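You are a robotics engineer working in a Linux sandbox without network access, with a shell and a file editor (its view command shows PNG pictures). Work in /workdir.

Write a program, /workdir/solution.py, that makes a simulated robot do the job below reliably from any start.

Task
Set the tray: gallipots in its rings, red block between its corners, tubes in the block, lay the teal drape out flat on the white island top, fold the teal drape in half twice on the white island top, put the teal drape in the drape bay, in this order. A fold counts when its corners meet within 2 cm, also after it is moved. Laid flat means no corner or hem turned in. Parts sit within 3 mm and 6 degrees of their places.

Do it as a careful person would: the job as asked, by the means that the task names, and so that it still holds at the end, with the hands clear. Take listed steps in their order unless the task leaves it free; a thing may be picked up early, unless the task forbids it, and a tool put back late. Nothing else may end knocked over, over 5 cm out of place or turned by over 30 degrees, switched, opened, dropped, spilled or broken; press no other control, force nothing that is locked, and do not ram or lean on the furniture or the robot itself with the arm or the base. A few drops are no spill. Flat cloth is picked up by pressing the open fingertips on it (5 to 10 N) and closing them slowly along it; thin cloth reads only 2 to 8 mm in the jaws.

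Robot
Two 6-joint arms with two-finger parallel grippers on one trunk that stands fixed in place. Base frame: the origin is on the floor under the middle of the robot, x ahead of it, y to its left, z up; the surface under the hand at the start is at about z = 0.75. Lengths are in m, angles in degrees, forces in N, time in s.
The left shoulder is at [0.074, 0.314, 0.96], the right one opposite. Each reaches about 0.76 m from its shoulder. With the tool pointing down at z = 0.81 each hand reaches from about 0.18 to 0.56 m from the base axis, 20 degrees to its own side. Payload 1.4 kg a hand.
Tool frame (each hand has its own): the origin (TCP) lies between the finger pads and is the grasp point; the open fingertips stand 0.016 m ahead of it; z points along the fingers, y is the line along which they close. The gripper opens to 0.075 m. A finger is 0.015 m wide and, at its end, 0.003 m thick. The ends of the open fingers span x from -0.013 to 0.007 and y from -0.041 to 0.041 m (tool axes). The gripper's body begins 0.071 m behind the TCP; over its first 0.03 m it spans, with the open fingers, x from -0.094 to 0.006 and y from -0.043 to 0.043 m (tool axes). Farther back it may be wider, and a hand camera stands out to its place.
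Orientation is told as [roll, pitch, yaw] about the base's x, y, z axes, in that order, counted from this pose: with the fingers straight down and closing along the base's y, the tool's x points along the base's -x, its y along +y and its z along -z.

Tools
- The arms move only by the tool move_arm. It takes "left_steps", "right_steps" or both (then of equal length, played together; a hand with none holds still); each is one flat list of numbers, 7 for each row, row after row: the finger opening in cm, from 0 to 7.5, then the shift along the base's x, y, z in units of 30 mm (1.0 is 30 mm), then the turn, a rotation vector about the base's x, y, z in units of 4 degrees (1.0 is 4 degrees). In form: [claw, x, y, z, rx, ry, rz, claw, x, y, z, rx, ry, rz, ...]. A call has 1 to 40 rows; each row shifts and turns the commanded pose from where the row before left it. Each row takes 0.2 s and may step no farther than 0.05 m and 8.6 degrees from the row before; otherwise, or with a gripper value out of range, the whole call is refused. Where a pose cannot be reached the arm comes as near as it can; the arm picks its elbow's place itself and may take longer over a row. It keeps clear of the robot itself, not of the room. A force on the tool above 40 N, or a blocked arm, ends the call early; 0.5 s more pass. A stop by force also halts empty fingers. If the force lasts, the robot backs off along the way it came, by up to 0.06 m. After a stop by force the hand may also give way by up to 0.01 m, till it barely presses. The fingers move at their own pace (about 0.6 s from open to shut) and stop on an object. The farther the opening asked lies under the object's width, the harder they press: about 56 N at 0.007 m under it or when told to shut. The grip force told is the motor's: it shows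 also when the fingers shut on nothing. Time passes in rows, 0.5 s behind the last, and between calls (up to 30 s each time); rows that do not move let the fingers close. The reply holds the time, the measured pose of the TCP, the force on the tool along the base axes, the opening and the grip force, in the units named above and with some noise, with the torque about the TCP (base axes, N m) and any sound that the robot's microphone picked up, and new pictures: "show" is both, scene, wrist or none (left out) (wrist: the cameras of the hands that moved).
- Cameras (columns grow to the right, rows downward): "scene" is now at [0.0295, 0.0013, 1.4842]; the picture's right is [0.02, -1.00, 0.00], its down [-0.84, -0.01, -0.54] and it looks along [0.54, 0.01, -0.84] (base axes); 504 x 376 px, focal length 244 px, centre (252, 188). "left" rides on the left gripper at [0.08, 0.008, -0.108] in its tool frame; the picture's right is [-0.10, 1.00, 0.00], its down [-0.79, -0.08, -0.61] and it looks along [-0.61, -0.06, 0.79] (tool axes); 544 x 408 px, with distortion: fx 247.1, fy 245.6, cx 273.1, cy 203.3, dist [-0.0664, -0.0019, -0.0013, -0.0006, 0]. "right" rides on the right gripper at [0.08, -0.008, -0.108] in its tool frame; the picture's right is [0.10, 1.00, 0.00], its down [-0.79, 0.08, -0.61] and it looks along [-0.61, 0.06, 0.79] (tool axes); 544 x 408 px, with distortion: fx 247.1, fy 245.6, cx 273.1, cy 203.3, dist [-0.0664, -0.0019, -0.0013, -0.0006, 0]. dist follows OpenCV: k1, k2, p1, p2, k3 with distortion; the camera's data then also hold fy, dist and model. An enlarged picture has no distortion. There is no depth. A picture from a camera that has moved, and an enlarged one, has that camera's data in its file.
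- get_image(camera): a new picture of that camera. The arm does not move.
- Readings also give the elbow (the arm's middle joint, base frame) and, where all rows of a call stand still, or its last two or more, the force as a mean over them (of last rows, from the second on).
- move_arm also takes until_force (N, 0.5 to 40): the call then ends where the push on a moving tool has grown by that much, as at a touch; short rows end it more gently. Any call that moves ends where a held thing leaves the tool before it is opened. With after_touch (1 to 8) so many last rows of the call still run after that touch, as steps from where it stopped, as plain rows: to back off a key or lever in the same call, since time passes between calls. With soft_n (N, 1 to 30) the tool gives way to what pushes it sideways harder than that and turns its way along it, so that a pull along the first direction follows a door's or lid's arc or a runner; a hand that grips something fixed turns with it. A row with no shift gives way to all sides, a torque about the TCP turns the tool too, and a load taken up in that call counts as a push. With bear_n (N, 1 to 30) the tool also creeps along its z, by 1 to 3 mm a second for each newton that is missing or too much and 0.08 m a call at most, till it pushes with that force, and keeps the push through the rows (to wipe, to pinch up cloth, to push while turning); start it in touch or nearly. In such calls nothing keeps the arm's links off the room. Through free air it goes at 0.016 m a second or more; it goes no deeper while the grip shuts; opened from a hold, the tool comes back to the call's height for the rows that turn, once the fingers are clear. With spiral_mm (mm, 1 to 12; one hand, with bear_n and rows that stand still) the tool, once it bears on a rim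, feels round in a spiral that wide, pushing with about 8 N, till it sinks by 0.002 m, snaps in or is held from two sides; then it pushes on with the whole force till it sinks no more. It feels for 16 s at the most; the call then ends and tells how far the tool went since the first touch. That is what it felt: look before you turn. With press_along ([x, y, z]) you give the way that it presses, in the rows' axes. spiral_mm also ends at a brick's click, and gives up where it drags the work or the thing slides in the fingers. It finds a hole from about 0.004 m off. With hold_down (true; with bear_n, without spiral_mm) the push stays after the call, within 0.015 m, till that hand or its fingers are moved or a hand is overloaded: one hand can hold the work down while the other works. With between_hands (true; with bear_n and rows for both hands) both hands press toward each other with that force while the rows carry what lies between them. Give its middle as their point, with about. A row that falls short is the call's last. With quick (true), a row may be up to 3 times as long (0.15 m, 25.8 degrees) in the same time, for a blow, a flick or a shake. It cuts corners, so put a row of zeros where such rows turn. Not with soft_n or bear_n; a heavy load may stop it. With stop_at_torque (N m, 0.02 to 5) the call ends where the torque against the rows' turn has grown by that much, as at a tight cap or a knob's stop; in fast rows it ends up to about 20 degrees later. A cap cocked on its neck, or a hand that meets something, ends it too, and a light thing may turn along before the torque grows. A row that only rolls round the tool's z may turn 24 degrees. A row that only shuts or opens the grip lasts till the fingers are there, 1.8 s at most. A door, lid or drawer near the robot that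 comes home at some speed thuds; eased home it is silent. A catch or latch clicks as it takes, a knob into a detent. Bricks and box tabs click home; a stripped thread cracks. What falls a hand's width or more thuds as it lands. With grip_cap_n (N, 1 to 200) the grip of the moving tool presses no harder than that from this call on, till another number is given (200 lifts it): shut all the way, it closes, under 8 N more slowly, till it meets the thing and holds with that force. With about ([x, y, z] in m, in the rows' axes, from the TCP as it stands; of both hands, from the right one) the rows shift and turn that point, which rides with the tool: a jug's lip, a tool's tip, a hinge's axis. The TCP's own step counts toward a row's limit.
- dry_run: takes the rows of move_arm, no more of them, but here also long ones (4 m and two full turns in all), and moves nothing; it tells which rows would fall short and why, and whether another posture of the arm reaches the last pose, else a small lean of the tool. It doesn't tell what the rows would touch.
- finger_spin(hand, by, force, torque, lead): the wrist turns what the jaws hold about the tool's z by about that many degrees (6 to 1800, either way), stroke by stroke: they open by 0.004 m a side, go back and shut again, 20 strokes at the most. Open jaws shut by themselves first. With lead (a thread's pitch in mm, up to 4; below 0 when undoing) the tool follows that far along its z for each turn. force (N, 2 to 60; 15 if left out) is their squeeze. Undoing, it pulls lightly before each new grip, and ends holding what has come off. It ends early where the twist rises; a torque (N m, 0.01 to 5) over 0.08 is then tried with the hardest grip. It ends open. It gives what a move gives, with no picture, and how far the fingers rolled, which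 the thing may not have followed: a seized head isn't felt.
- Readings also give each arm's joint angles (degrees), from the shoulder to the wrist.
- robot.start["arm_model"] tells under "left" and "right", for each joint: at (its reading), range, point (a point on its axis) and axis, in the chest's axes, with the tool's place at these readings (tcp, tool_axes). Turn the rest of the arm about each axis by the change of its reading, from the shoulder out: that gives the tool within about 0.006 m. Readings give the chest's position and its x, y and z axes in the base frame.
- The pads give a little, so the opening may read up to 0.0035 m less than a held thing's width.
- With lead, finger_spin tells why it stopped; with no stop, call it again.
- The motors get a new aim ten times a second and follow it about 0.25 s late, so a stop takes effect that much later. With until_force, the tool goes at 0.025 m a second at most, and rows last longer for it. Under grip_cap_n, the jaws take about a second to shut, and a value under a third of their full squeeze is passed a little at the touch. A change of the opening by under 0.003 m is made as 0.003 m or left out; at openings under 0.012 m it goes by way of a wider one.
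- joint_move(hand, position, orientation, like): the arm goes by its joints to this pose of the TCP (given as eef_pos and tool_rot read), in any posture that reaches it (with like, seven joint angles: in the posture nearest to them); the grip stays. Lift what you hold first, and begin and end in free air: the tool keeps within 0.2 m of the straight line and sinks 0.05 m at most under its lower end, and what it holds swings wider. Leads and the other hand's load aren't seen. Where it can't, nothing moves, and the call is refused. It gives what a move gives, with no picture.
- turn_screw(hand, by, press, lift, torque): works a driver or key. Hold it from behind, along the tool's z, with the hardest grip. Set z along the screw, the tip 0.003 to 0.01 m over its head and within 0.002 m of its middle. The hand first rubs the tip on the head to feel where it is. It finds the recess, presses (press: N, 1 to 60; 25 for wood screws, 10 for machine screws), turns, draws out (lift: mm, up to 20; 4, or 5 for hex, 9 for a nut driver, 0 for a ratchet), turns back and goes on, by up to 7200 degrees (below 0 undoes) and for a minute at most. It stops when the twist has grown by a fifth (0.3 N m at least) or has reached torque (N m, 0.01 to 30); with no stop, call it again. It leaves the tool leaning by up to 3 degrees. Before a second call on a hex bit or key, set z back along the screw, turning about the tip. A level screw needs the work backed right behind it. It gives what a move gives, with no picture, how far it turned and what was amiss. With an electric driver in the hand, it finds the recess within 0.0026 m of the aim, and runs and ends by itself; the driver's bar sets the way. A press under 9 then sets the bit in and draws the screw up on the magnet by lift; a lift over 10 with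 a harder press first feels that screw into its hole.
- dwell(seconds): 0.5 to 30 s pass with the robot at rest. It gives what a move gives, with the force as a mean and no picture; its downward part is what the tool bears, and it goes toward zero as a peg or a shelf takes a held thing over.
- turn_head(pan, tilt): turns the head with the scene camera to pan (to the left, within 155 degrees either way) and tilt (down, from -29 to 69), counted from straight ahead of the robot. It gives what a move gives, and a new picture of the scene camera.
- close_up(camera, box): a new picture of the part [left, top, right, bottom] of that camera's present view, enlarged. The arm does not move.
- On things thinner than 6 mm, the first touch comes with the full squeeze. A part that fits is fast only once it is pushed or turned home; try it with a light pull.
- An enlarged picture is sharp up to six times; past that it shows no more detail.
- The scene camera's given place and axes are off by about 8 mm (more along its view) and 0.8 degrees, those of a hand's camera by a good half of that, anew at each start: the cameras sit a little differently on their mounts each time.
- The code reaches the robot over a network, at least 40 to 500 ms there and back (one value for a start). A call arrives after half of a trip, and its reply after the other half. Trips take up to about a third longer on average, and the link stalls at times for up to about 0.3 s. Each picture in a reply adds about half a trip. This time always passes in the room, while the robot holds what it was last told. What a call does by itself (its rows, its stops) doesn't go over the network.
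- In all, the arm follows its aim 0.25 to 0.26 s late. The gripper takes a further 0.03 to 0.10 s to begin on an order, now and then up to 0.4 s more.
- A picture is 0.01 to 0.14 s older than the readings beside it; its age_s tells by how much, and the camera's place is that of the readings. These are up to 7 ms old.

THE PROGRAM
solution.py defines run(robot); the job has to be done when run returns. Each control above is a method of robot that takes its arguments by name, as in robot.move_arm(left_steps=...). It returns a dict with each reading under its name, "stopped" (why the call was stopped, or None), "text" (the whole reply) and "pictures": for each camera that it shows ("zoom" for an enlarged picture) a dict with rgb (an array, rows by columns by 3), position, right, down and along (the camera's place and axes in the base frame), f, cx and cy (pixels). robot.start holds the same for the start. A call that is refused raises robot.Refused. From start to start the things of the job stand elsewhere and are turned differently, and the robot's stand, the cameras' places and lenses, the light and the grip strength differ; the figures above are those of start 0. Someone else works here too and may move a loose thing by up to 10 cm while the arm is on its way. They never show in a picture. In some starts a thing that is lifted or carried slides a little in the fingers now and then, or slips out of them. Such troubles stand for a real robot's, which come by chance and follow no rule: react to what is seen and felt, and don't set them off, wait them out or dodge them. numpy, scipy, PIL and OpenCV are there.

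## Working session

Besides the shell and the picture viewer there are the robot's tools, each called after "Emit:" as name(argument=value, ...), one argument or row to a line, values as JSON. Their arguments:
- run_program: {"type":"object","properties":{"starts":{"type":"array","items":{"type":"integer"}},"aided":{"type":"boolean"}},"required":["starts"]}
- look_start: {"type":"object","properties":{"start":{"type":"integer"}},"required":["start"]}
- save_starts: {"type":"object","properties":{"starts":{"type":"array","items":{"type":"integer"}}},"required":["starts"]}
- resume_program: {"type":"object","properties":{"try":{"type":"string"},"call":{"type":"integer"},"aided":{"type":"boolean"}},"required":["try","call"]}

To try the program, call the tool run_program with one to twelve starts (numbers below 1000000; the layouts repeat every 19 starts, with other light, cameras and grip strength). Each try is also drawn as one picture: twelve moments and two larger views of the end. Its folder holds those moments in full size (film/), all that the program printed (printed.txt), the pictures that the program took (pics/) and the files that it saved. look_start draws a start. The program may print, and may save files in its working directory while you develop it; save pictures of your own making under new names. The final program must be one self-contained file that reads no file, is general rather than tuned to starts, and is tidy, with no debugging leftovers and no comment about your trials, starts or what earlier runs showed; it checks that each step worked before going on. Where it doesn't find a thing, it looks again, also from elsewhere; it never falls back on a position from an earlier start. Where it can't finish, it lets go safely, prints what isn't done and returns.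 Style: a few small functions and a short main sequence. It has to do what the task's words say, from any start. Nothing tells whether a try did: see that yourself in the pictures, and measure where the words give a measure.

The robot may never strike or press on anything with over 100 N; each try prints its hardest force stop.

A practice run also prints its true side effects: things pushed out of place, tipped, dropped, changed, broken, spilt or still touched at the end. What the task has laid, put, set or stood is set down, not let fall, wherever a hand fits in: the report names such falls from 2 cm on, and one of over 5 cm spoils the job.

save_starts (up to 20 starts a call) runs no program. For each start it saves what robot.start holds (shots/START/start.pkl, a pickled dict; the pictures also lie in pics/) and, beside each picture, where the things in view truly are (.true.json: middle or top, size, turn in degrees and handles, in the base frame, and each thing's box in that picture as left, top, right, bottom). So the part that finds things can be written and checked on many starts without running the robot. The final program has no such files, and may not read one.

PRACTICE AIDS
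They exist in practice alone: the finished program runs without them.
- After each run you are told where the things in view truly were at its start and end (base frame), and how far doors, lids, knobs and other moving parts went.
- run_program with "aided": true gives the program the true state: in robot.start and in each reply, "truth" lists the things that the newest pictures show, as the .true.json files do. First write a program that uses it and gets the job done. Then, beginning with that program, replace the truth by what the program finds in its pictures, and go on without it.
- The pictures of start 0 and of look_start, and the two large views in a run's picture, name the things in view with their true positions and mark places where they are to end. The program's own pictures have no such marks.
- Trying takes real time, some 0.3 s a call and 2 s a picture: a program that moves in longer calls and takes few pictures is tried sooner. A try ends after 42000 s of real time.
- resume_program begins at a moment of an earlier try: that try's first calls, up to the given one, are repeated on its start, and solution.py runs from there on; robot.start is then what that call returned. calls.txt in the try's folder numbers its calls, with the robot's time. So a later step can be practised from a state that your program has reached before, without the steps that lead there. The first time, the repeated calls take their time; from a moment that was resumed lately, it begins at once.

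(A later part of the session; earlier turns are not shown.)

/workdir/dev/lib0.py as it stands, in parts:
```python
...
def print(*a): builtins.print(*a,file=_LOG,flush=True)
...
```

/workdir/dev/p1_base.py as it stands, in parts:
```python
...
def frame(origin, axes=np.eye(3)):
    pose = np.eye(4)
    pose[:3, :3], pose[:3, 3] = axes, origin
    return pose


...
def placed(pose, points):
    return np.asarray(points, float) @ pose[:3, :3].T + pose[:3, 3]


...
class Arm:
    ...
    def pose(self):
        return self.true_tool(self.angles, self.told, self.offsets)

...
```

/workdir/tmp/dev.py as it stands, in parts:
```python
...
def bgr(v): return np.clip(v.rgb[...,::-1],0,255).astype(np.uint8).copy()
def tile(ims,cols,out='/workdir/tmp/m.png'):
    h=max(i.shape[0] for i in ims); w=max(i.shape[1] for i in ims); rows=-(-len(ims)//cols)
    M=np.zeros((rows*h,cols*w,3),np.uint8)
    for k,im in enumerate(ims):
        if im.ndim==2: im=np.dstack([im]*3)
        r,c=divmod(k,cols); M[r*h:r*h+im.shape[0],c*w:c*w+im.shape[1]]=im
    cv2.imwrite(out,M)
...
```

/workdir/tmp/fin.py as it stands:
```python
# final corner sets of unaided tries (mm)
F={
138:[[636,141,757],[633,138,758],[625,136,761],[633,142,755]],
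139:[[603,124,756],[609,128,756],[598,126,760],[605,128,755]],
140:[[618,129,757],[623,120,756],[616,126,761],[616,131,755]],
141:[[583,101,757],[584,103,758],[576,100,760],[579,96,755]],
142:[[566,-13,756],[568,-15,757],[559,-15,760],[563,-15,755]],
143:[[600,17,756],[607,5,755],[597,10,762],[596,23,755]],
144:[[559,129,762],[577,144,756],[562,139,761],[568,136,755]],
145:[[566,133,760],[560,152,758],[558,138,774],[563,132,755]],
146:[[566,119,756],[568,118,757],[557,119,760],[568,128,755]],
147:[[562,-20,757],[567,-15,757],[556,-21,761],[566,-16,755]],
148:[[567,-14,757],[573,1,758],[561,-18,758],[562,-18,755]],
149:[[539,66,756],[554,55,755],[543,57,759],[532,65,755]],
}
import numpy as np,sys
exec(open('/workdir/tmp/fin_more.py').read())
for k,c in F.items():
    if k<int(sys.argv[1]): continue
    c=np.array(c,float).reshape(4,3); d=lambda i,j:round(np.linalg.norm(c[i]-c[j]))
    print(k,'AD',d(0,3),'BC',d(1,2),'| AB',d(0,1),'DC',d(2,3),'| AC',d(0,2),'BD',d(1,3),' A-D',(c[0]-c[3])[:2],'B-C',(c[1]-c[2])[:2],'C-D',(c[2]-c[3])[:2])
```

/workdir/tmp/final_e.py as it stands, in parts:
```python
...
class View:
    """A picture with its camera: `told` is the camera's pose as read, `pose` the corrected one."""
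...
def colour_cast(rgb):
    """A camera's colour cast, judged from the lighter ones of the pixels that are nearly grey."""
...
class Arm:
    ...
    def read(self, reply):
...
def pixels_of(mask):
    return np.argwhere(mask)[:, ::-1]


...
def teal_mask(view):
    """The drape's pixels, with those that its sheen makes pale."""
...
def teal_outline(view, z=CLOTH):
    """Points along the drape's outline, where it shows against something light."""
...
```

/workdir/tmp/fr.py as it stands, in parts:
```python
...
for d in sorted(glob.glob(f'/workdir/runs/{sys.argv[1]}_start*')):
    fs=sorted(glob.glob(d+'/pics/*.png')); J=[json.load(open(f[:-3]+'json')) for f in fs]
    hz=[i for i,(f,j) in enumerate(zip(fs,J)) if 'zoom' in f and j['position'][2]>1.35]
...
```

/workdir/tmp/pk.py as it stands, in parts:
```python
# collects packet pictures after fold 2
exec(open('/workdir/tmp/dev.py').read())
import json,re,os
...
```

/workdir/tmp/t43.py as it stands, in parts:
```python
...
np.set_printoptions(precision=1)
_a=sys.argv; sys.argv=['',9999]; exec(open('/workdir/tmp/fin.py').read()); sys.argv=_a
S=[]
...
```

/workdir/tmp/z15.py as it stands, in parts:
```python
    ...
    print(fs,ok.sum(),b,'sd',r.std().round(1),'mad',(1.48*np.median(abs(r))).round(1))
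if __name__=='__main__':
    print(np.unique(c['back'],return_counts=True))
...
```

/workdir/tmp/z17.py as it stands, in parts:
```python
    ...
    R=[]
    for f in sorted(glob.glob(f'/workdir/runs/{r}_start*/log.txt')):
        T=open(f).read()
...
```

View /workdir/tmp/m.png

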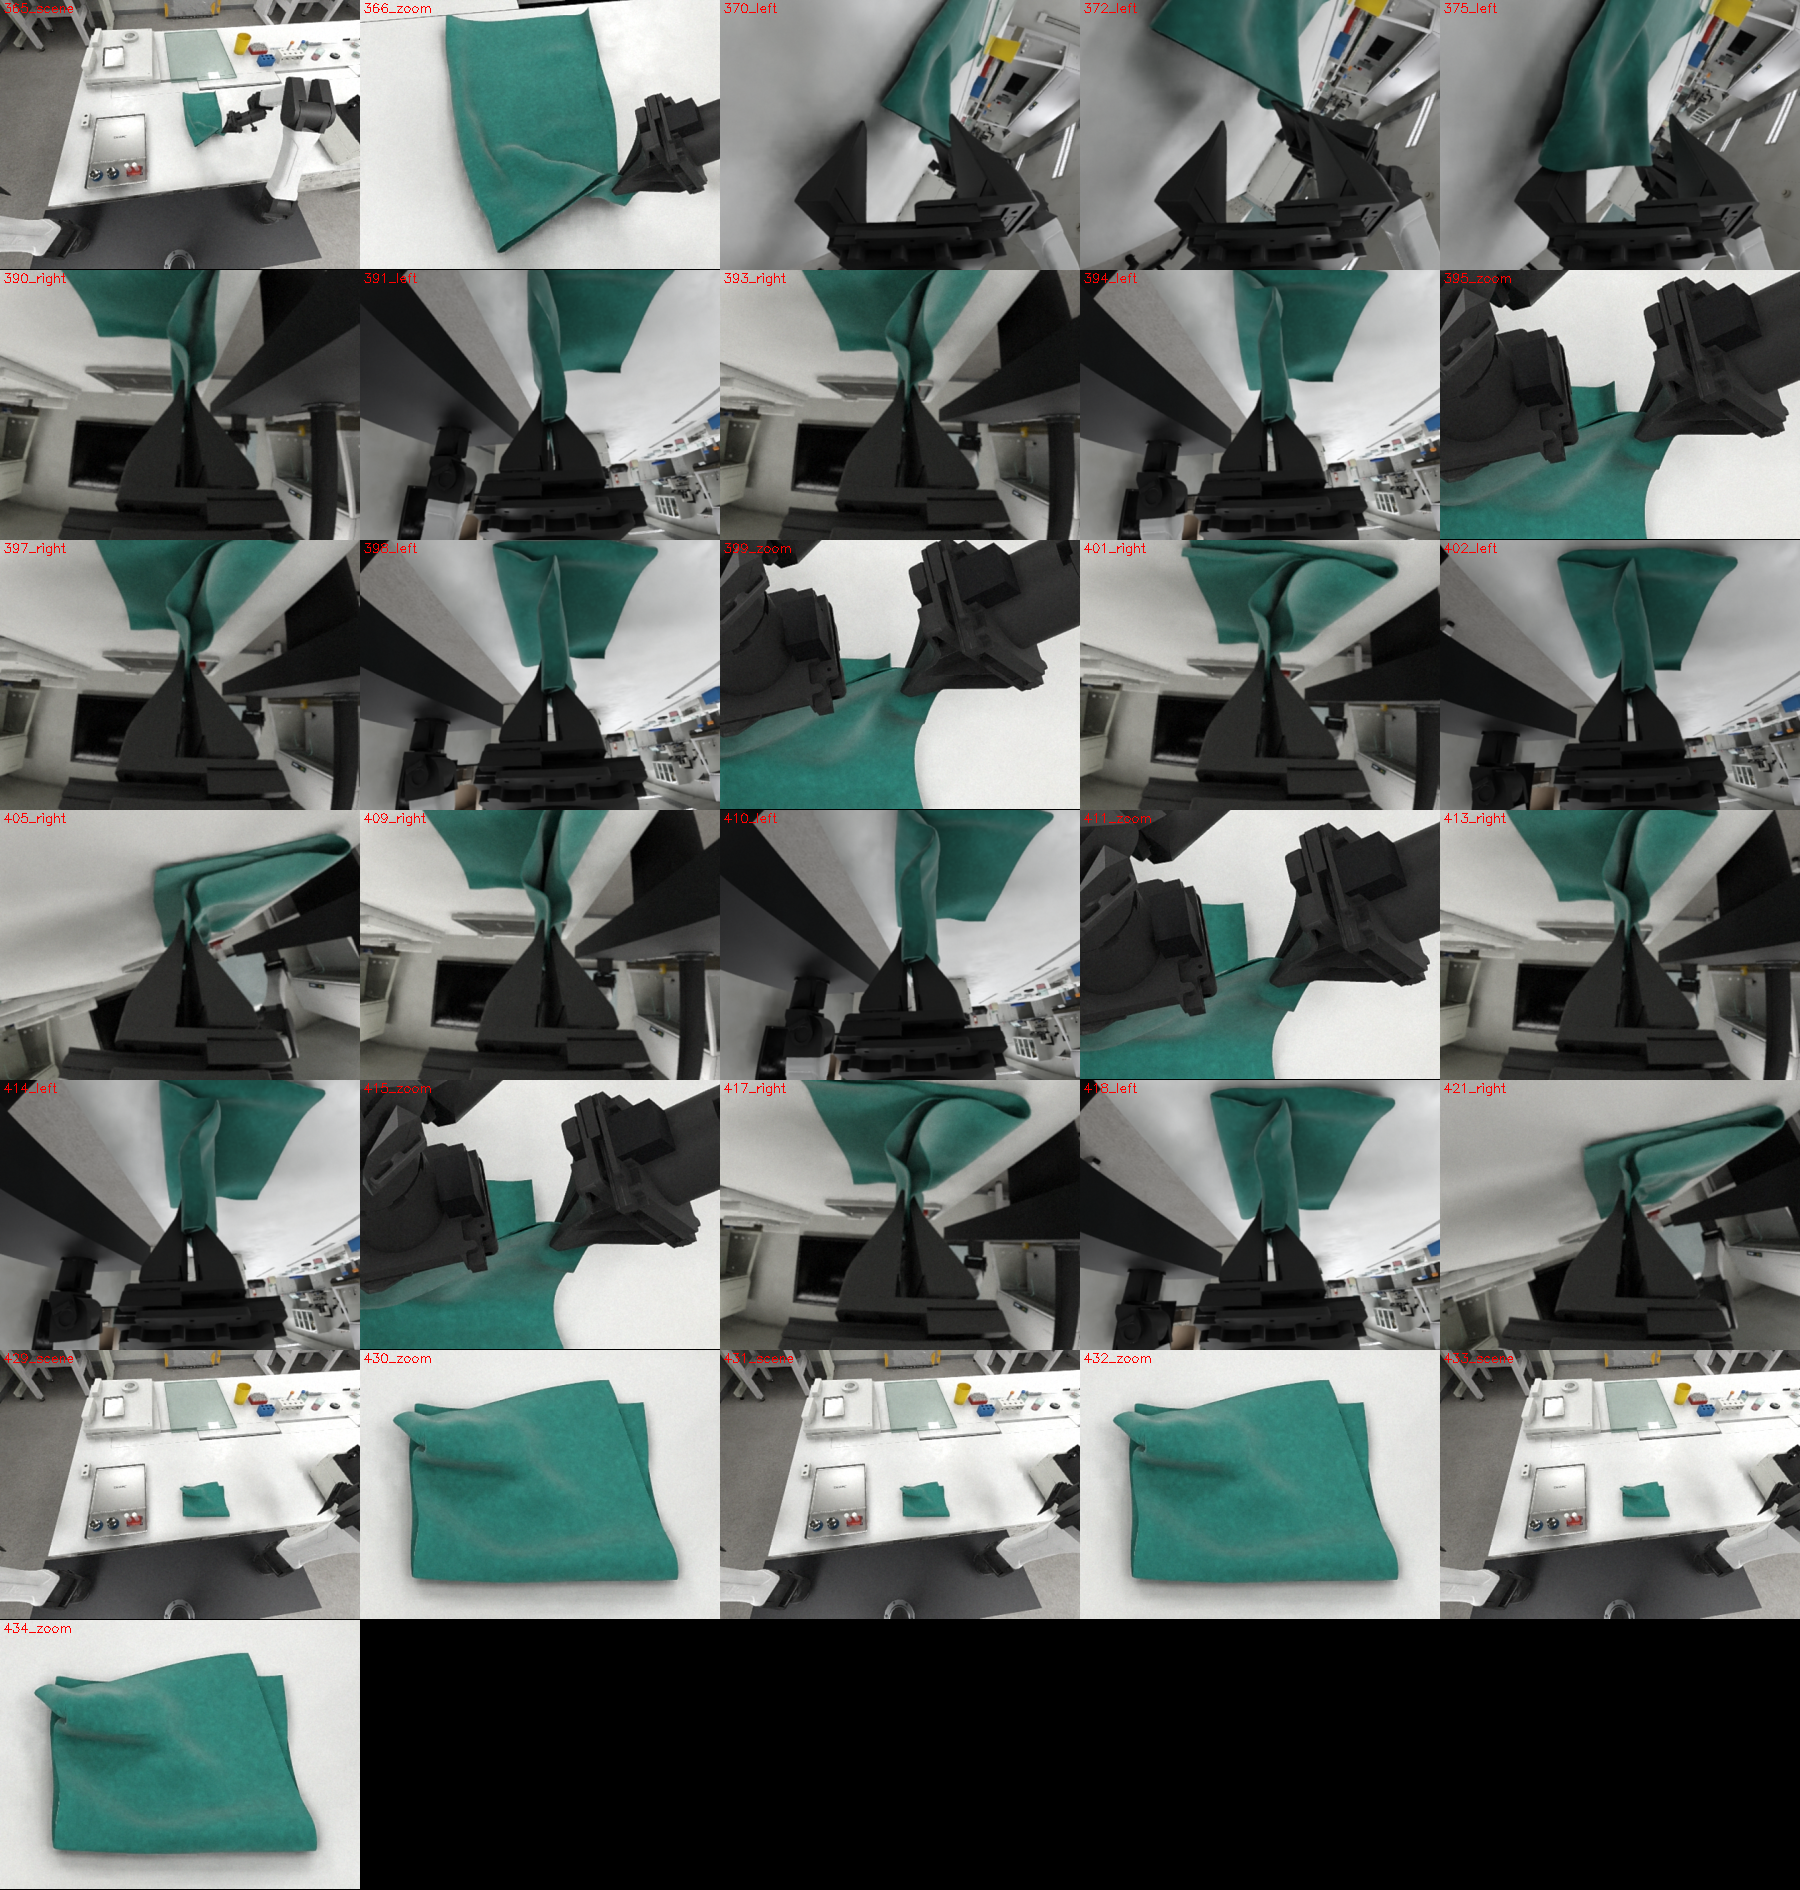

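```bash
cd /workdir && cat > tmp/gr.py <<'E'
# gr.py what RUN...: the same moment of take_end in final-build runs
exec(open('/workdir/tmp/dev.py').read())
import json
exec(open('/workdir/tmp/fin.py').read().split('import numpy')[0]); exec(open('/workdir/tmp/fin_more.py').read())
def log(*a): pass
def pics(d):
    L=sorted(glob.glob(d+'/pics/*.png')); return L,''.join(f.split('_')[-1][0] for f in L)
def load(f):
    j=json.load(open(f[:-3]+'json')); j['rgb']=cv2.imread(f)[...,::-1]; return View(j,lambda c:c,colour_cast(j['rgb']))
if __name__=='__main__':
  ims=[]
  for d in sorted(sum((glob.glob(f'/workdir/runs/{r}_start*') for r in sys.argv[2:]),[])):
    L,S=pics(d); k=S.rfind('rrrszlllrl')
    if k<0: continue
    s=int(d[-3:]); c=np.reshape(F[s],(4,3)); off=((c[1]+c[2]-c[0]-c[3])/2)[:2]
    v=load(L[k+int(sys.argv[1])]); im=bgr(v)
    if sys.argv[1]=='4':
        p=pixels_of(teal_mask(v)); q=p[(p@[1,0.3]).argmax()]; im=cv2.getRectSubPix(im,(145,110),(float(q[0])-30,float(q[1])-15))
    im=cv2.resize(im,(290,220),interpolation=cv2.INTER_AREA); im=np.clip(im*1.3,0,255).astype(np.uint8)
    cv2.putText(im,f'{s} {off}',(3,14),0,0.5,(0,0,255)); ims.append(im)
  tile(ims,6)
E
python3 tmp/gr.py 4 167 170; cp tmp/m.png tmp/m1.png; python3 tmp/gr.py 2 167 170
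```

```text
(no output)
```

View /workdir/tmp/m1.png

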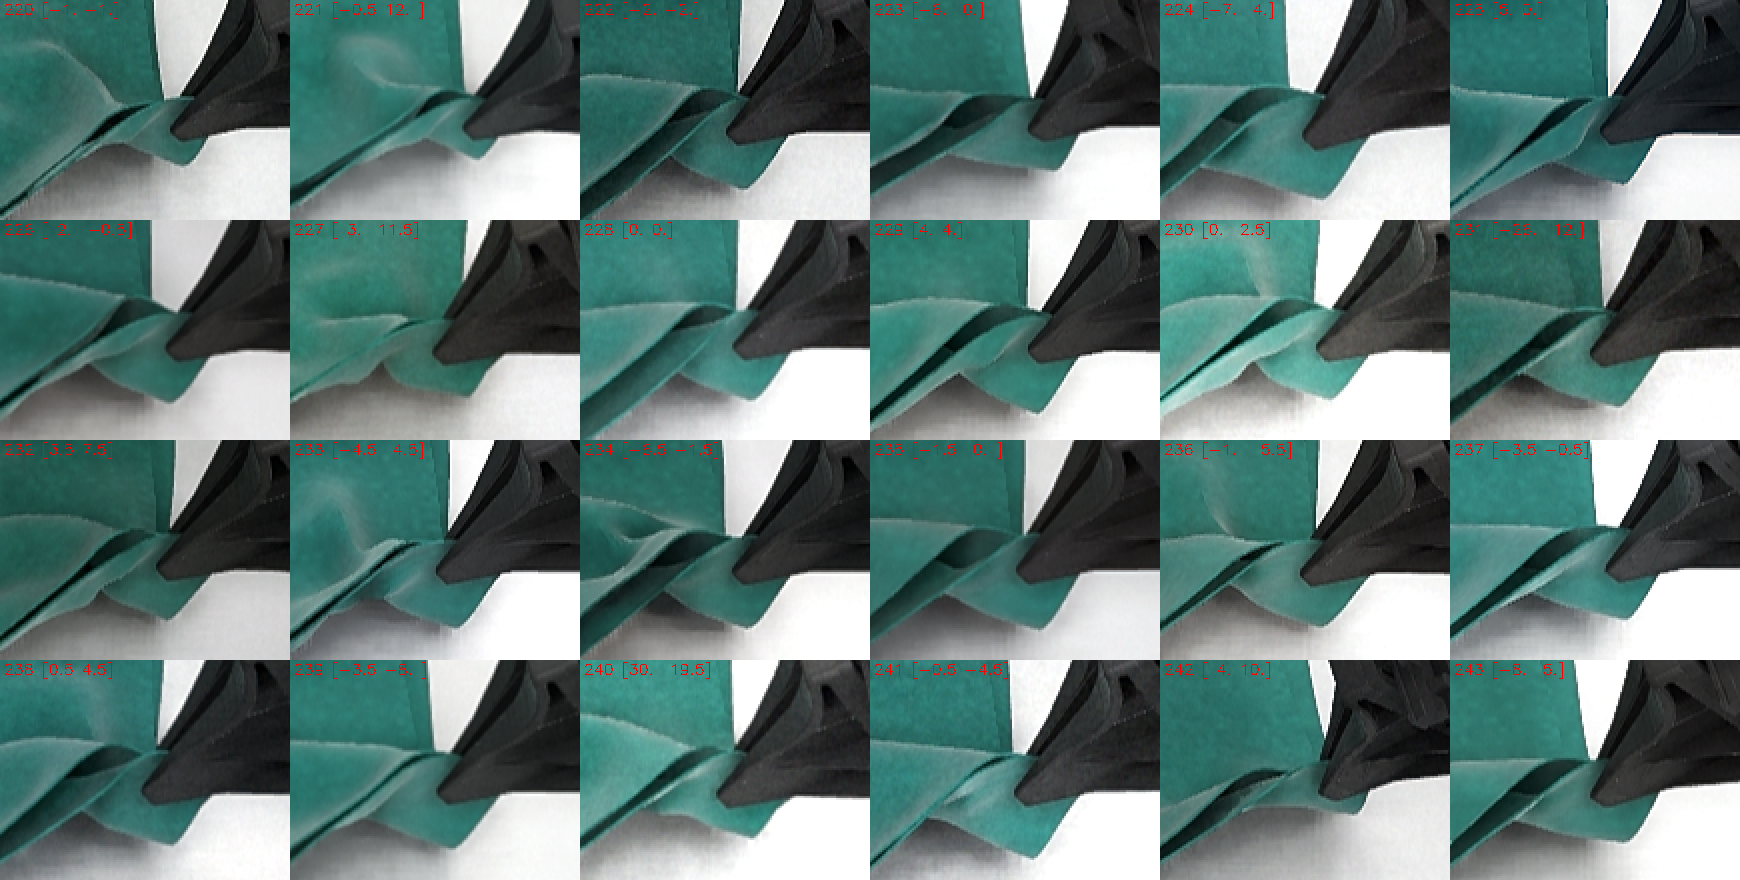

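View /workdir/tmp/m.png

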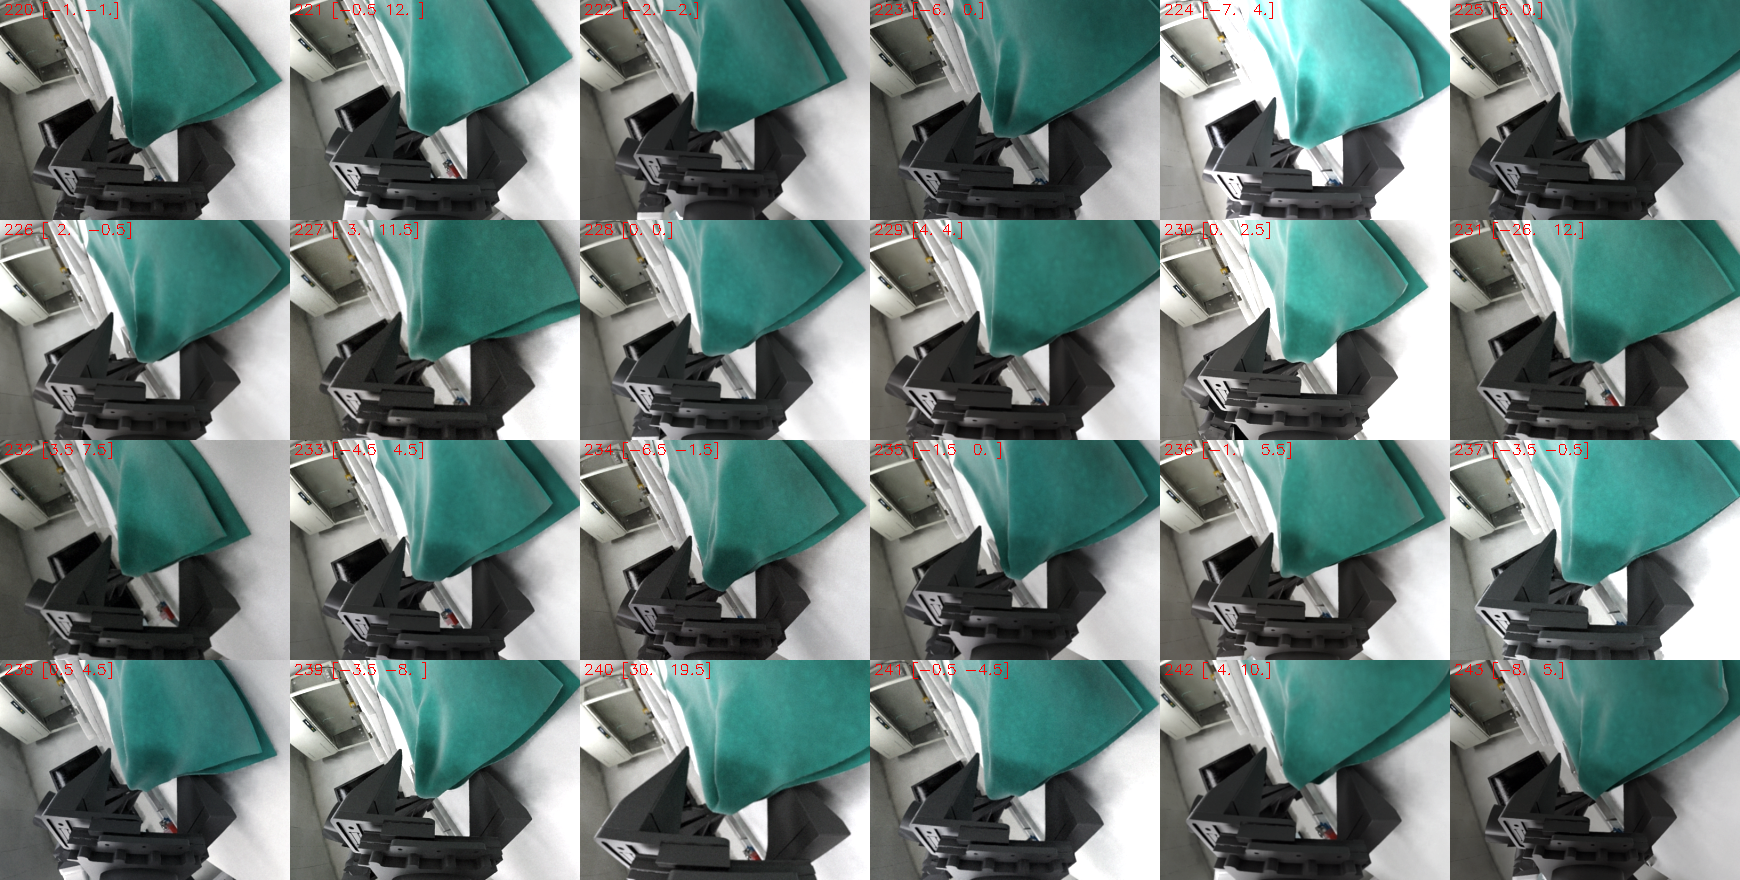

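```bash
cd /workdir && cat > tmp/gr2.py <<'E'
__name__='x'
exec(open('/workdir/tmp/gr.py').read())
ims=[]
for d in sorted(sum((glob.glob(f'/workdir/runs/{r}_start*') for r in sys.argv[2:]),[])):
    L,S=pics(d); k=S.rfind('zrlrsz')
    if k<0: continue
    s=int(d[-3:]); c=np.reshape(F[s],(4,3)); off=((c[1]+c[2]-c[0]-c[3])/2)[:2]
    v=load(L[k+int(sys.argv[1])]); im=bgr(v)
    if sys.argv[1]!='0':
        f=v.lens[0,0]; im=cv2.getRectSubPix(im,(int(1.32*f),int(f)),(float(v.lens[0,2]),float(v.lens[1,2])-0.25*f))
    im=cv2.resize(im,(290,220),interpolation=cv2.INTER_AREA); im=np.clip(im*1.3,0,255).astype(np.uint8)
    cv2.putText(im,f'{s} {off} x{S.count("zrlzrlr")}',(3,14),0,0.5,(0,0,255)); ims.append(im)
tile(ims,6)
E
python3 tmp/gr2.py 2 167 170; cp tmp/m.png tmp/m1.png; python3 tmp/gr2.py 3 167 170
```

```text
(no output)
```

View /workdir/tmp/m1.png

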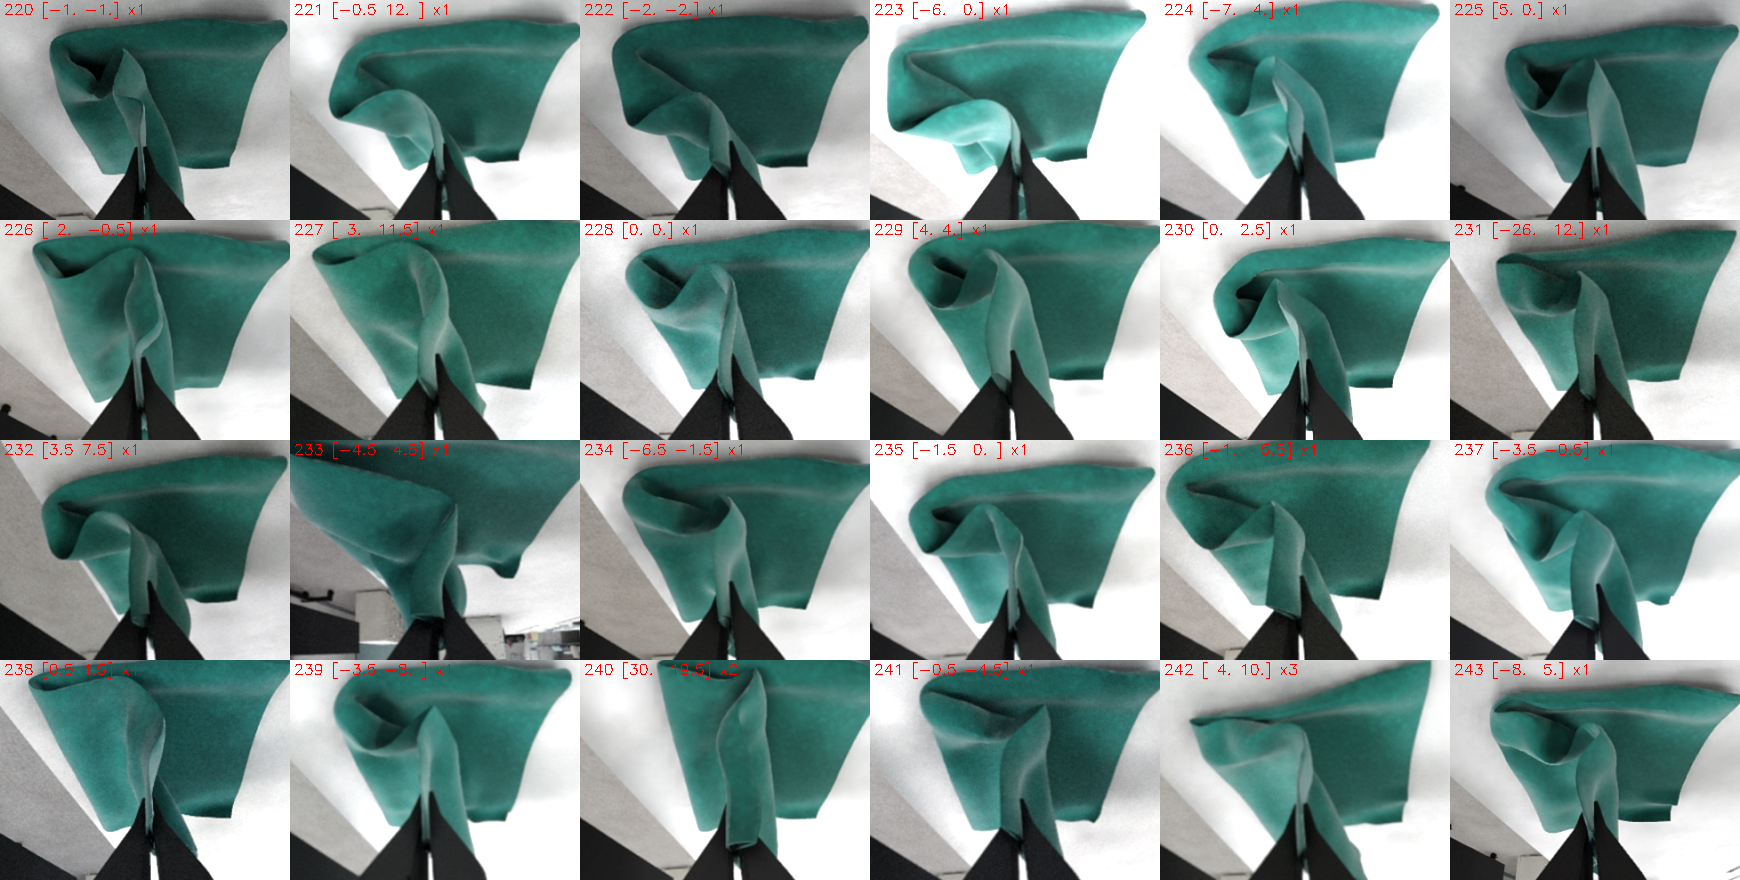

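View /workdir/tmp/m.png

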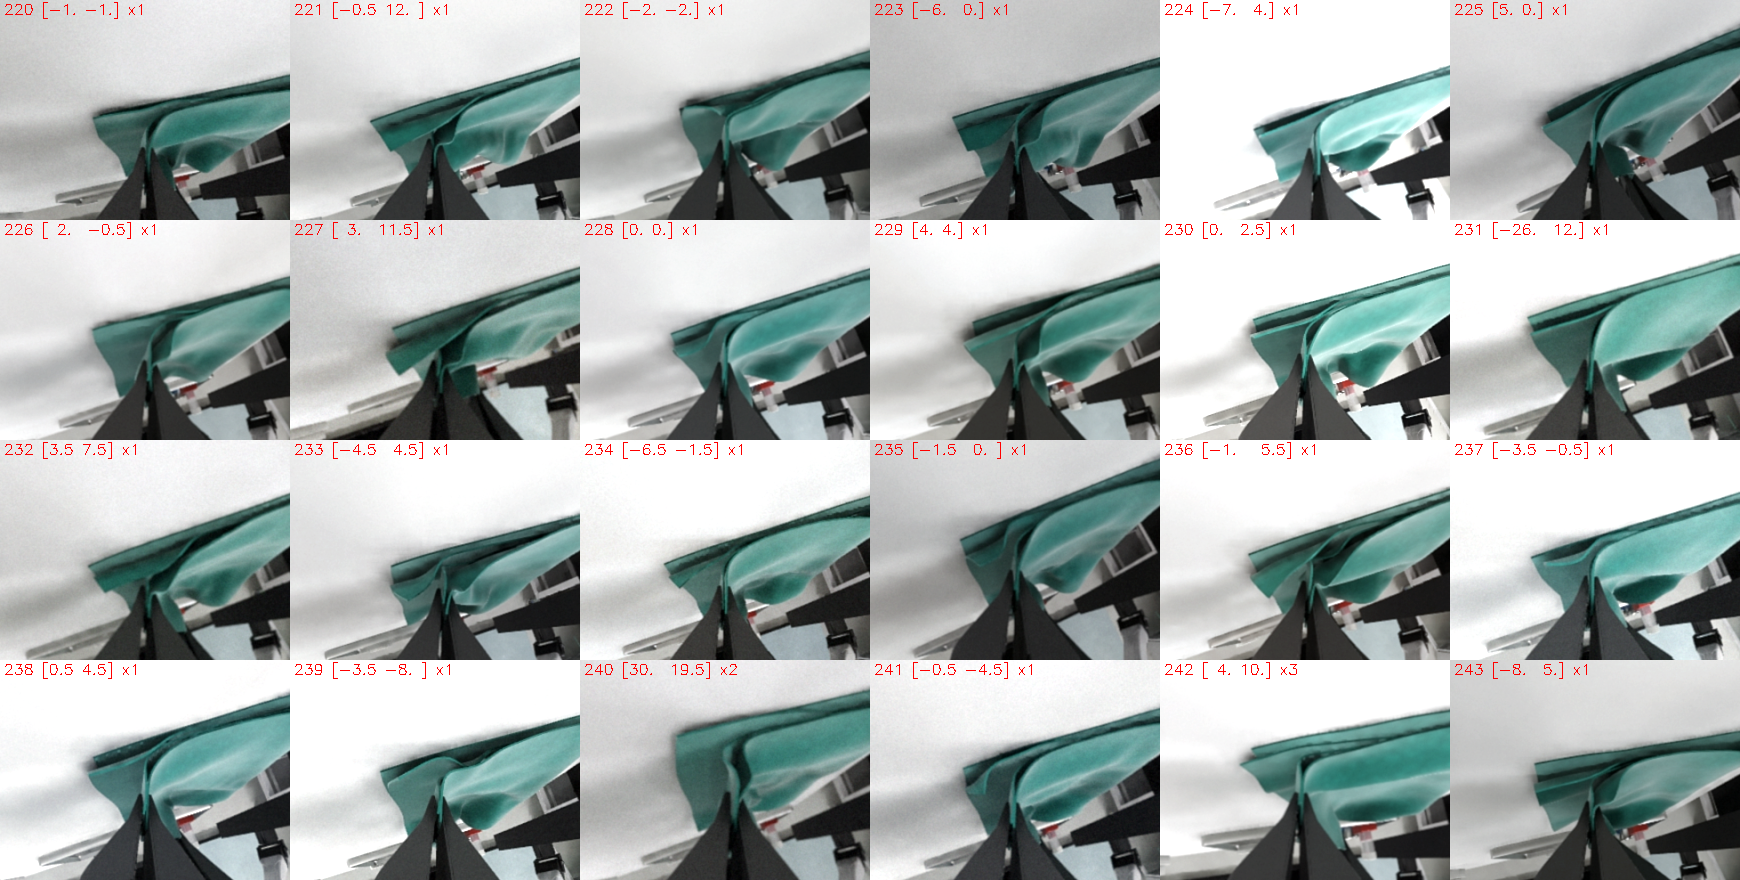

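```bash
cd /workdir && cat tmp/z17.py; grep -n "class View" -A62 dev/p1_base.py; grep -n "def feel_top" -B2 -A48 dev/p1_base.py
```

```text
import re,sys,glob,numpy as np
np.set_printoptions(precision=2,suppress=True,linewidth=200)
A=[]
for r in sys.argv[1:]:
    R=[]
    for f in sorted(glob.glob(f'/workdir/runs/{r}_start*/log.txt')):
        T=open(f).read()
        m=re.findall(r'key home (-?\d+) bias (\[.*?\])',T); p=re.findall(r'key p (\[\[.*\]\])',T)
        if not m or not p: continue
        P=np.array(eval(p[-1])); e=P[1:].mean(0)-P[0]/2
        o=[int(x) for x in re.findall(r'overhang (-?\d+)',T)][-2:]; fe=[int(x) for x in re.findall(r'felt . (-?\d+)',T)][-2:]
        R.append([eval(m[-1][1])[1],e[1],np.mean(o)-(6 if int(r)<163 else 0) if o else np.nan,*(fe or [0,0]),e[0]+int(m[-1][0])])
    R=np.array(R); print(r); print(R.T.round())
    print('sd end',R[:,1].std(),'sd without',(R[:,1]-R[:,0]).std(),'mean without',(R[:,1]-R[:,0]).mean(),np.polyfit(R[:,0],R[:,1],1))
    used=R[:,2]+6 if int(r)<163 else 0.7*R[:,2]+8
    if int(r)>=162: A.append(np.c_[R[:,0]-R[:,1],R[:,0]-used,R[:,2:]])
A=np.vstack(A); A=A[np.isfinite(A).all(1)]
for cols in ([],[1],[2],[1,2],[1,2,4],[1,2,3,4]):
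    X=np.c_[A[:,cols],np.ones(len(A))]; b=np.linalg.lstsq(X,A[:,0],rcond=None)[0]; print(cols,b,(A[:,0]-X@b).std().round(1))
print(A.mean(0),A.std(0))
103:class View:
104-    """A picture with its camera: `told` is the camera's pose as read, `pose` the corrected one."""
105-
106-    def __init__(self, picture, correct, cast):
107-        axes = np.stack([picture["right"], picture["down"], picture["along"]], axis=1)
108-        self.told = frame(picture["position"], Rotation.from_matrix(axes).as_matrix())
109-        self.correct = correct
110-        self.refresh()
111-        self.lens = np.array([[picture["f"], 0, picture["cx"] - 0.5],
112-                              [0, picture.get("fy", picture["f"]), picture["cy"] - 0.5], [0, 0, 1]])
113-        self.dist = np.array(picture.get("dist", np.zeros(5)), float)
114-        self.rgb = (picture["rgb"] / cast).astype(np.float32)
115-        self.size = np.array(self.rgb.shape[1::-1])
116-
117-    def refresh(self):
118-        self.pose = self.correct(self.told)
119-
120-    @property
121-    def origin(self):
122-        return self.pose[:3, 3]
123-
124-    def project(self, points):
125-        local = placed(np.linalg.inv(self.pose), points)
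126-        flat = local[..., :2] / np.maximum(local[..., 2:], 1e-3)
127-        x, y = np.moveaxis(np.clip(flat, -1.6, 1.6), -1, 0)
128-        k1, k2, p1, p2, k3 = self.dist
129-        r2 = x * x + y * y
130-        k = 1 + r2 * (k1 + r2 * (k2 + r2 * k3))
131-        bent = [x * k + 2 * p1 * x * y + p2 * (r2 + 2 * x * x), y * k + 2 * p2 * x * y + p1 * (r2 + 2 * y * y)]
132-        return np.stack(bent, axis=-1) * self.lens.diagonal()[:2] + self.lens[:2, 2]
133-
134-    def local_rays(self, pixels):
135-        pixels = np.asarray(pixels, float).reshape(-1, 1, 2)
136-        if not len(pixels):
137-            return np.zeros((0, 3))
138-        flat = cv2.undistortPointsIter(pixels, self.lens, self.dist, None, None, (3, 20, 1e-6))[:, 0]
139-        return np.c_[flat, np.ones(len(flat))]
140-
141-    def rays(self, pixels):
142-        return self.local_rays(pixels) @ self.pose[:3, :3].T
143-
144-    def on_level(self, pixels, z):
145-        return meet_level(self.origin, self.rays(pixels), z)
146-
147-    def shows(self, pixels, margin=3):
148-        return np.all((pixels > margin) & (pixels < self.size - 1 - margin), axis=-1)
149-
150-    def sample(self, image, points):
151-        return sample(image, self.project(points))
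152-
153-
154-def meet_level(origin, rays, z):
155-    return origin + rays * ((z - origin[2]) / np.minimum(rays[:, 2], -1e-6))[:, None]
156-
157-
158-def sample(image, pixels):
159-    """Image values at fractional pixels, which come as rows by columns by 2."""
160-    pixels = pixels.astype(np.float32)
161-    return cv2.remap(image, pixels[..., 0], pixels[..., 1], cv2.INTER_LINEAR, borderMode=cv2.BORDER_REPLICATE)
162-
163-
164-def colour_cast(rgb):
165-    """A camera's colour cast, judged from the lighter ones of the pixels that are nearly grey."""
473-        return lower
474-
475:    def feel_top(self, arm, pose, force):
476-        """Presses till the surface is felt where it is expected."""
477-        for _ in range(3):
478-            if abs(self.press(arm, pose, force)) < 0.004:
479-                return
480-
481-    def grip(self, arms, opening, steps=1, **options):
482-        openings = {arm: np.linspace(arm.opening, opening, steps + 1)[1:] for arm in arms}
483-        return self.play({arm: [arm.aim] * steps for arm in arms}, openings, **options)
484-
```

```bash
cd /workdir && sed -n 440,474p dev/p1_base.py; cat > tmp/lat.py <<'E'
__name__='x'
exec(open('/workdir/tmp/gr.py').read())
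def mount(side):
    s=1 if side=='left' else -1
    A=np.array([[-0.10*s,1,0],[-0.79,-0.08*s,-0.61],[-0.61,-0.06*s,0.79]]).T
    return frame([0.08,0.008*s,-0.108],Rotation.from_matrix(A).as_matrix())
def tip(v,side): return placed(v.pose@np.linalg.inv(mount(side)),[0,0,0.016])
R=[]
for d in sorted(sum((glob.glob(f'/workdir/runs/{r}_start*') for r in sys.argv[1:]),[])):
    L,S=pics(d); k=S.rfind('zrlrsz')
    if k<0: continue
    s=int(d[-3:]); c=np.reshape(F[s],(4,3)); off=((c[1]+c[2]-c[0]-c[3])/2)[:2]
    v=load(L[k+3]); t=tip(v,'right'); T=v.pose@np.linalg.inv(mount('right'))
    p=teal_outline(v,t[2]-0.016)-t; p=p[(np.abs(p[:,0]+0.0)<0.015)&(np.abs(p[:,1])<0.1)]
    l=load(L[k+2]); r=load(L[k+1]); sep=tip(l,'left')-tip(r,'right')
    print(s,off,'edge',(np.percentile(p[:,1],20)*1000).round(),'tip told',(t*1000).round(),'cam z',((v.origin-t)*1000).round(),'sep',(sep*1000).round(),'f',v.lens[0,0].round())
    R.append([off[1],np.percentile(p[:,1],20)*1000])
R=np.array(R); print(np.corrcoef(R.T))
E
python3 tmp/lat.py 165 167 170
```

```text
        if learn and not stopped and not np.any(push):
            for arm in paths:
                arm.learn_lead()
        return stopped

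    def travel(self, goals, **options):
        """Swings each arm through the free air to its pose, round its own base and evenly in height."""
        if not all(arm.solve(pose)[1] for arm, pose in goals.items()):
            raise Failed("a place is out of reach")
        ends = {arm: (arm.angles, arm.solve(pose)[0]) for arm, pose in goals.items()}
        count = max(max(steps_needed(arm.pose, goals[arm], 0.033, 5.5), int(np.abs(b - a).max() / 0.11))
                    for arm, (a, b) in ends.items())
        paths = {arm: [arm.forward(angles + arm.offsets)[0] for angles in np.linspace(a, b, count + 1)[1:]]
                 for arm, (a, b) in ends.items()}
        for arm, path in paths.items():
            for pose, z in zip(path, np.linspace(arm.point[2], path[-1][2, 3], count + 1)[1:]):
                pose[2, 3] = z
        return self.move(paths, speed=0.23, **options)

    def settle(self, poses, within=0.001, tries=4):
        """Repeats a move until friction leaves the tools no farther off than that."""
        for _ in range(tries):
            off = {arm: [pose] for arm, pose in poses.items() if np.linalg.norm(pose[:3, 3] - arm.point) > within}
            if not off or self.move(off):
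                break

    def press(self, arm, pose, force):
        """Presses on a surface that is expected at this pose; returns how much lower it was felt."""
        self.move({arm: [shifted(pose, UP * 0.012)]}, speed=0.1)
        stages = [(0.009, 0), (0.006, 0), (0.003, 0), (0, 0), (0, 1 / 3), (0, 2 / 3), (0, 1)]
        self.play({arm: [arm.aims([shifted(pose, UP * z)], -UP * force * part)[0] for z, part in stages]})
        lower = pose[2, 3] - arm.point[2] - force * SAG
        arm.correct_by(UP * lower)
        return lower

208 [0.5 1.5] edge -43.0 tip told [ 413. -279.  779.] cam z [  12. -144.   30.] sep [ -6. 142.  -2.] f 247.0
209 [1.  6.5] edge -48.0 tip told [ 403. -267.  777.] cam z [  16. -144.   30.] sep [-18. 134.   6.] f 247.0
211 [-0.5 -4. ] edge -42.0 tip told [ 393. -292.  781.] cam z [   9. -144.   30.] sep [ -6. 134.   5.] f 247.0
212 [-9.  5.] edge -32.0 tip told [ 468. -285.  767.] cam z [  30. -138.   43.] sep [-49. 125.  22.] f 247.0
213 [2. 4.] edge -53.0 tip told [ 421. -303.  775.] cam z [  19. -142.   36.] sep [-18. 117.   9.] f 247.0
214 [4. 3.] edge -48.0 tip told [ 429. -248.  780.] cam z [  15. -144.   27.] sep [ -4. 135.   4.] f 247.0
215 [-5. -3.] edge -46.0 tip told [ 422. -269.  782.] cam z [   9. -145.   28.] sep [-10. 123.  -2.] f 247.0
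216 [ -9.  -11.5] edge -75.0 tip told [ 447. -251.  779.] cam z [   9. -147.   17.] sep [-19. 106.  -8.] f 247.0
217 [-5.5 -2.5] edge -31.0 tip told [ 404. -298.  778.] cam z [  13. -144.   29.] sep [  3. 127.  -0.] f 247.0
218 [ -8.5 -15.5] edge -41.0 tip told [ 395. -309.  782.] cam z [  10. -145.   28.] sep [-12. 132.   3.] f 247.0
219 [-1.5 -5. ] edge -52.0 tip told [ 417. -304.  776.] cam z [   8. -144.   34.] sep [-13. 105.  14.] f 247.0
220 [-1. -1.] edge -33.0 tip told [ 423. -267.  784.] cam z [  17. -144.   29.] sep [-32. 128.  -3.] f 247.0
221 [-0.5 12. ] edge -41.0 tip told [ 423. -259.  778.] cam z [  11. -145.   25.] sep [-29. 120.  13.] f 247.0
222 [-2. -2.] edge -43.0 tip told [ 427. -258.  776.] cam z [  18. -143.   31.] sep [-24. 128.   4.] f 247.0
223 [-6.  0.] edge -39.0 tip told [ 412. -329.  776.] cam z [  15. -144.   31.] sep [-13. 119.  13.] f 247.0
224 [-7.  4.] edge -23.0 tip told [ 415. -327.  775.] cam z [   4. -145.   29.] sep [-16. 126.   8.] f 247.0
225 [5. 0.] edge -49.0 tip told [ 433. -257.  773.] cam z [  19. -143.   31.] sep [-27. 140.  -5.] f 247.0
226 [ 2.  -0.5] edge -46.0 tip told [ 402. -289.  784.] cam z [  11. -144.   34.] sep [ -2. 127.  -6.] f 247.0
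227 [ 3.  11.5] edge -55.0 tip told [ 415. -249.  776.] cam z [   8. -147.   17.] sep [-28. 130.  -4.] f 247.0
228 [0. 0.] edge -44.0 tip told [ 406. -259.  778.] cam z [  18. -143.   31.] sep [-22. 133.   7.] f 247.0
229 [4. 4.] edge -51.0 tip told [ 429. -256.  778.] cam z [   9. -145.   29.] sep [-26. 127.   6.] f 247.0
230 [0.  2.5] edge -56.0 tip told [ 398. -290.  785.] cam z [   8. -144.   31.] sep [-18. 127.   0.] f 247.0
231 [-26.  12.] edge -58.0 tip told [ 432. -266.  775.] cam z [  22. -141.   39.] sep [-47. 116.  17.] f 247.0
232 [3.5 7.5] edge -32.0 tip told [ 411. -275.  772.] cam z [  17. -143.   34.] sep [-26. 124.  15.] f 247.0
233 [-4.5  4.5] edge -22.0 tip told [ 419. -249.  773.] cam z [  20. -143.   29.] sep [-13.  88.   0.] f 247.0
234 [-6.5 -1.5] edge -35.0 tip told [ 423. -258.  781.] cam z [  11. -145.   29.] sep [-21. 133.  -3.] f 247.0
235 [-1.5  0. ] edge -62.0 tip told [ 429. -250.  778.] cam z [  16. -144.   28.] sep [-33. 127.  -1.] f 247.0
236 [-1.   5.5] edge -45.0 tip told [ 412. -268.  776.] cam z [  20. -144.   27.] sep [-29. 125.   9.] f 247.0
237 [-3.5 -0.5] edge -43.0 tip told [ 401. -308.  775.] cam z [   7. -144.   31.] sep [-27. 140.   6.] f 247.0
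238 [0.5 4.5] edge -56.0 tip told [ 429. -285.  778.] cam z [   1. -144.   34.] sep [-16. 115.  13.] f 247.0
239 [-3.5 -8. ] edge -46.0 tip told [ 410. -264.  781.] cam z [  12. -145.   28.] sep [-27. 134.   2.] f 247.0
240 [30.  19.5] edge -75.0 tip told [ 411. -267.  785.] cam z [   7. -145.   26.] sep [-29. 111.   9.] f 247.0
241 [-0.5 -4.5] edge -48.0 tip told [ 416. -256.  778.] cam z [  18. -143.   32.] sep [-33. 132.   4.] f 247.0
242 [ 4. 10.] edge -65.0 tip told [ 450. -300.  776.] cam z [  23. -142.   33.] sep [-60. 118.  11.] f 247.0
243 [-8.  5.] edge -46.0 tip told [ 416. -334.  779.] cam z [   8. -144.   32.] sep [-13. 129.   3.] f 247.0
[[ 1.     -0.1695]
 [-0.1695  1.    ]]
```

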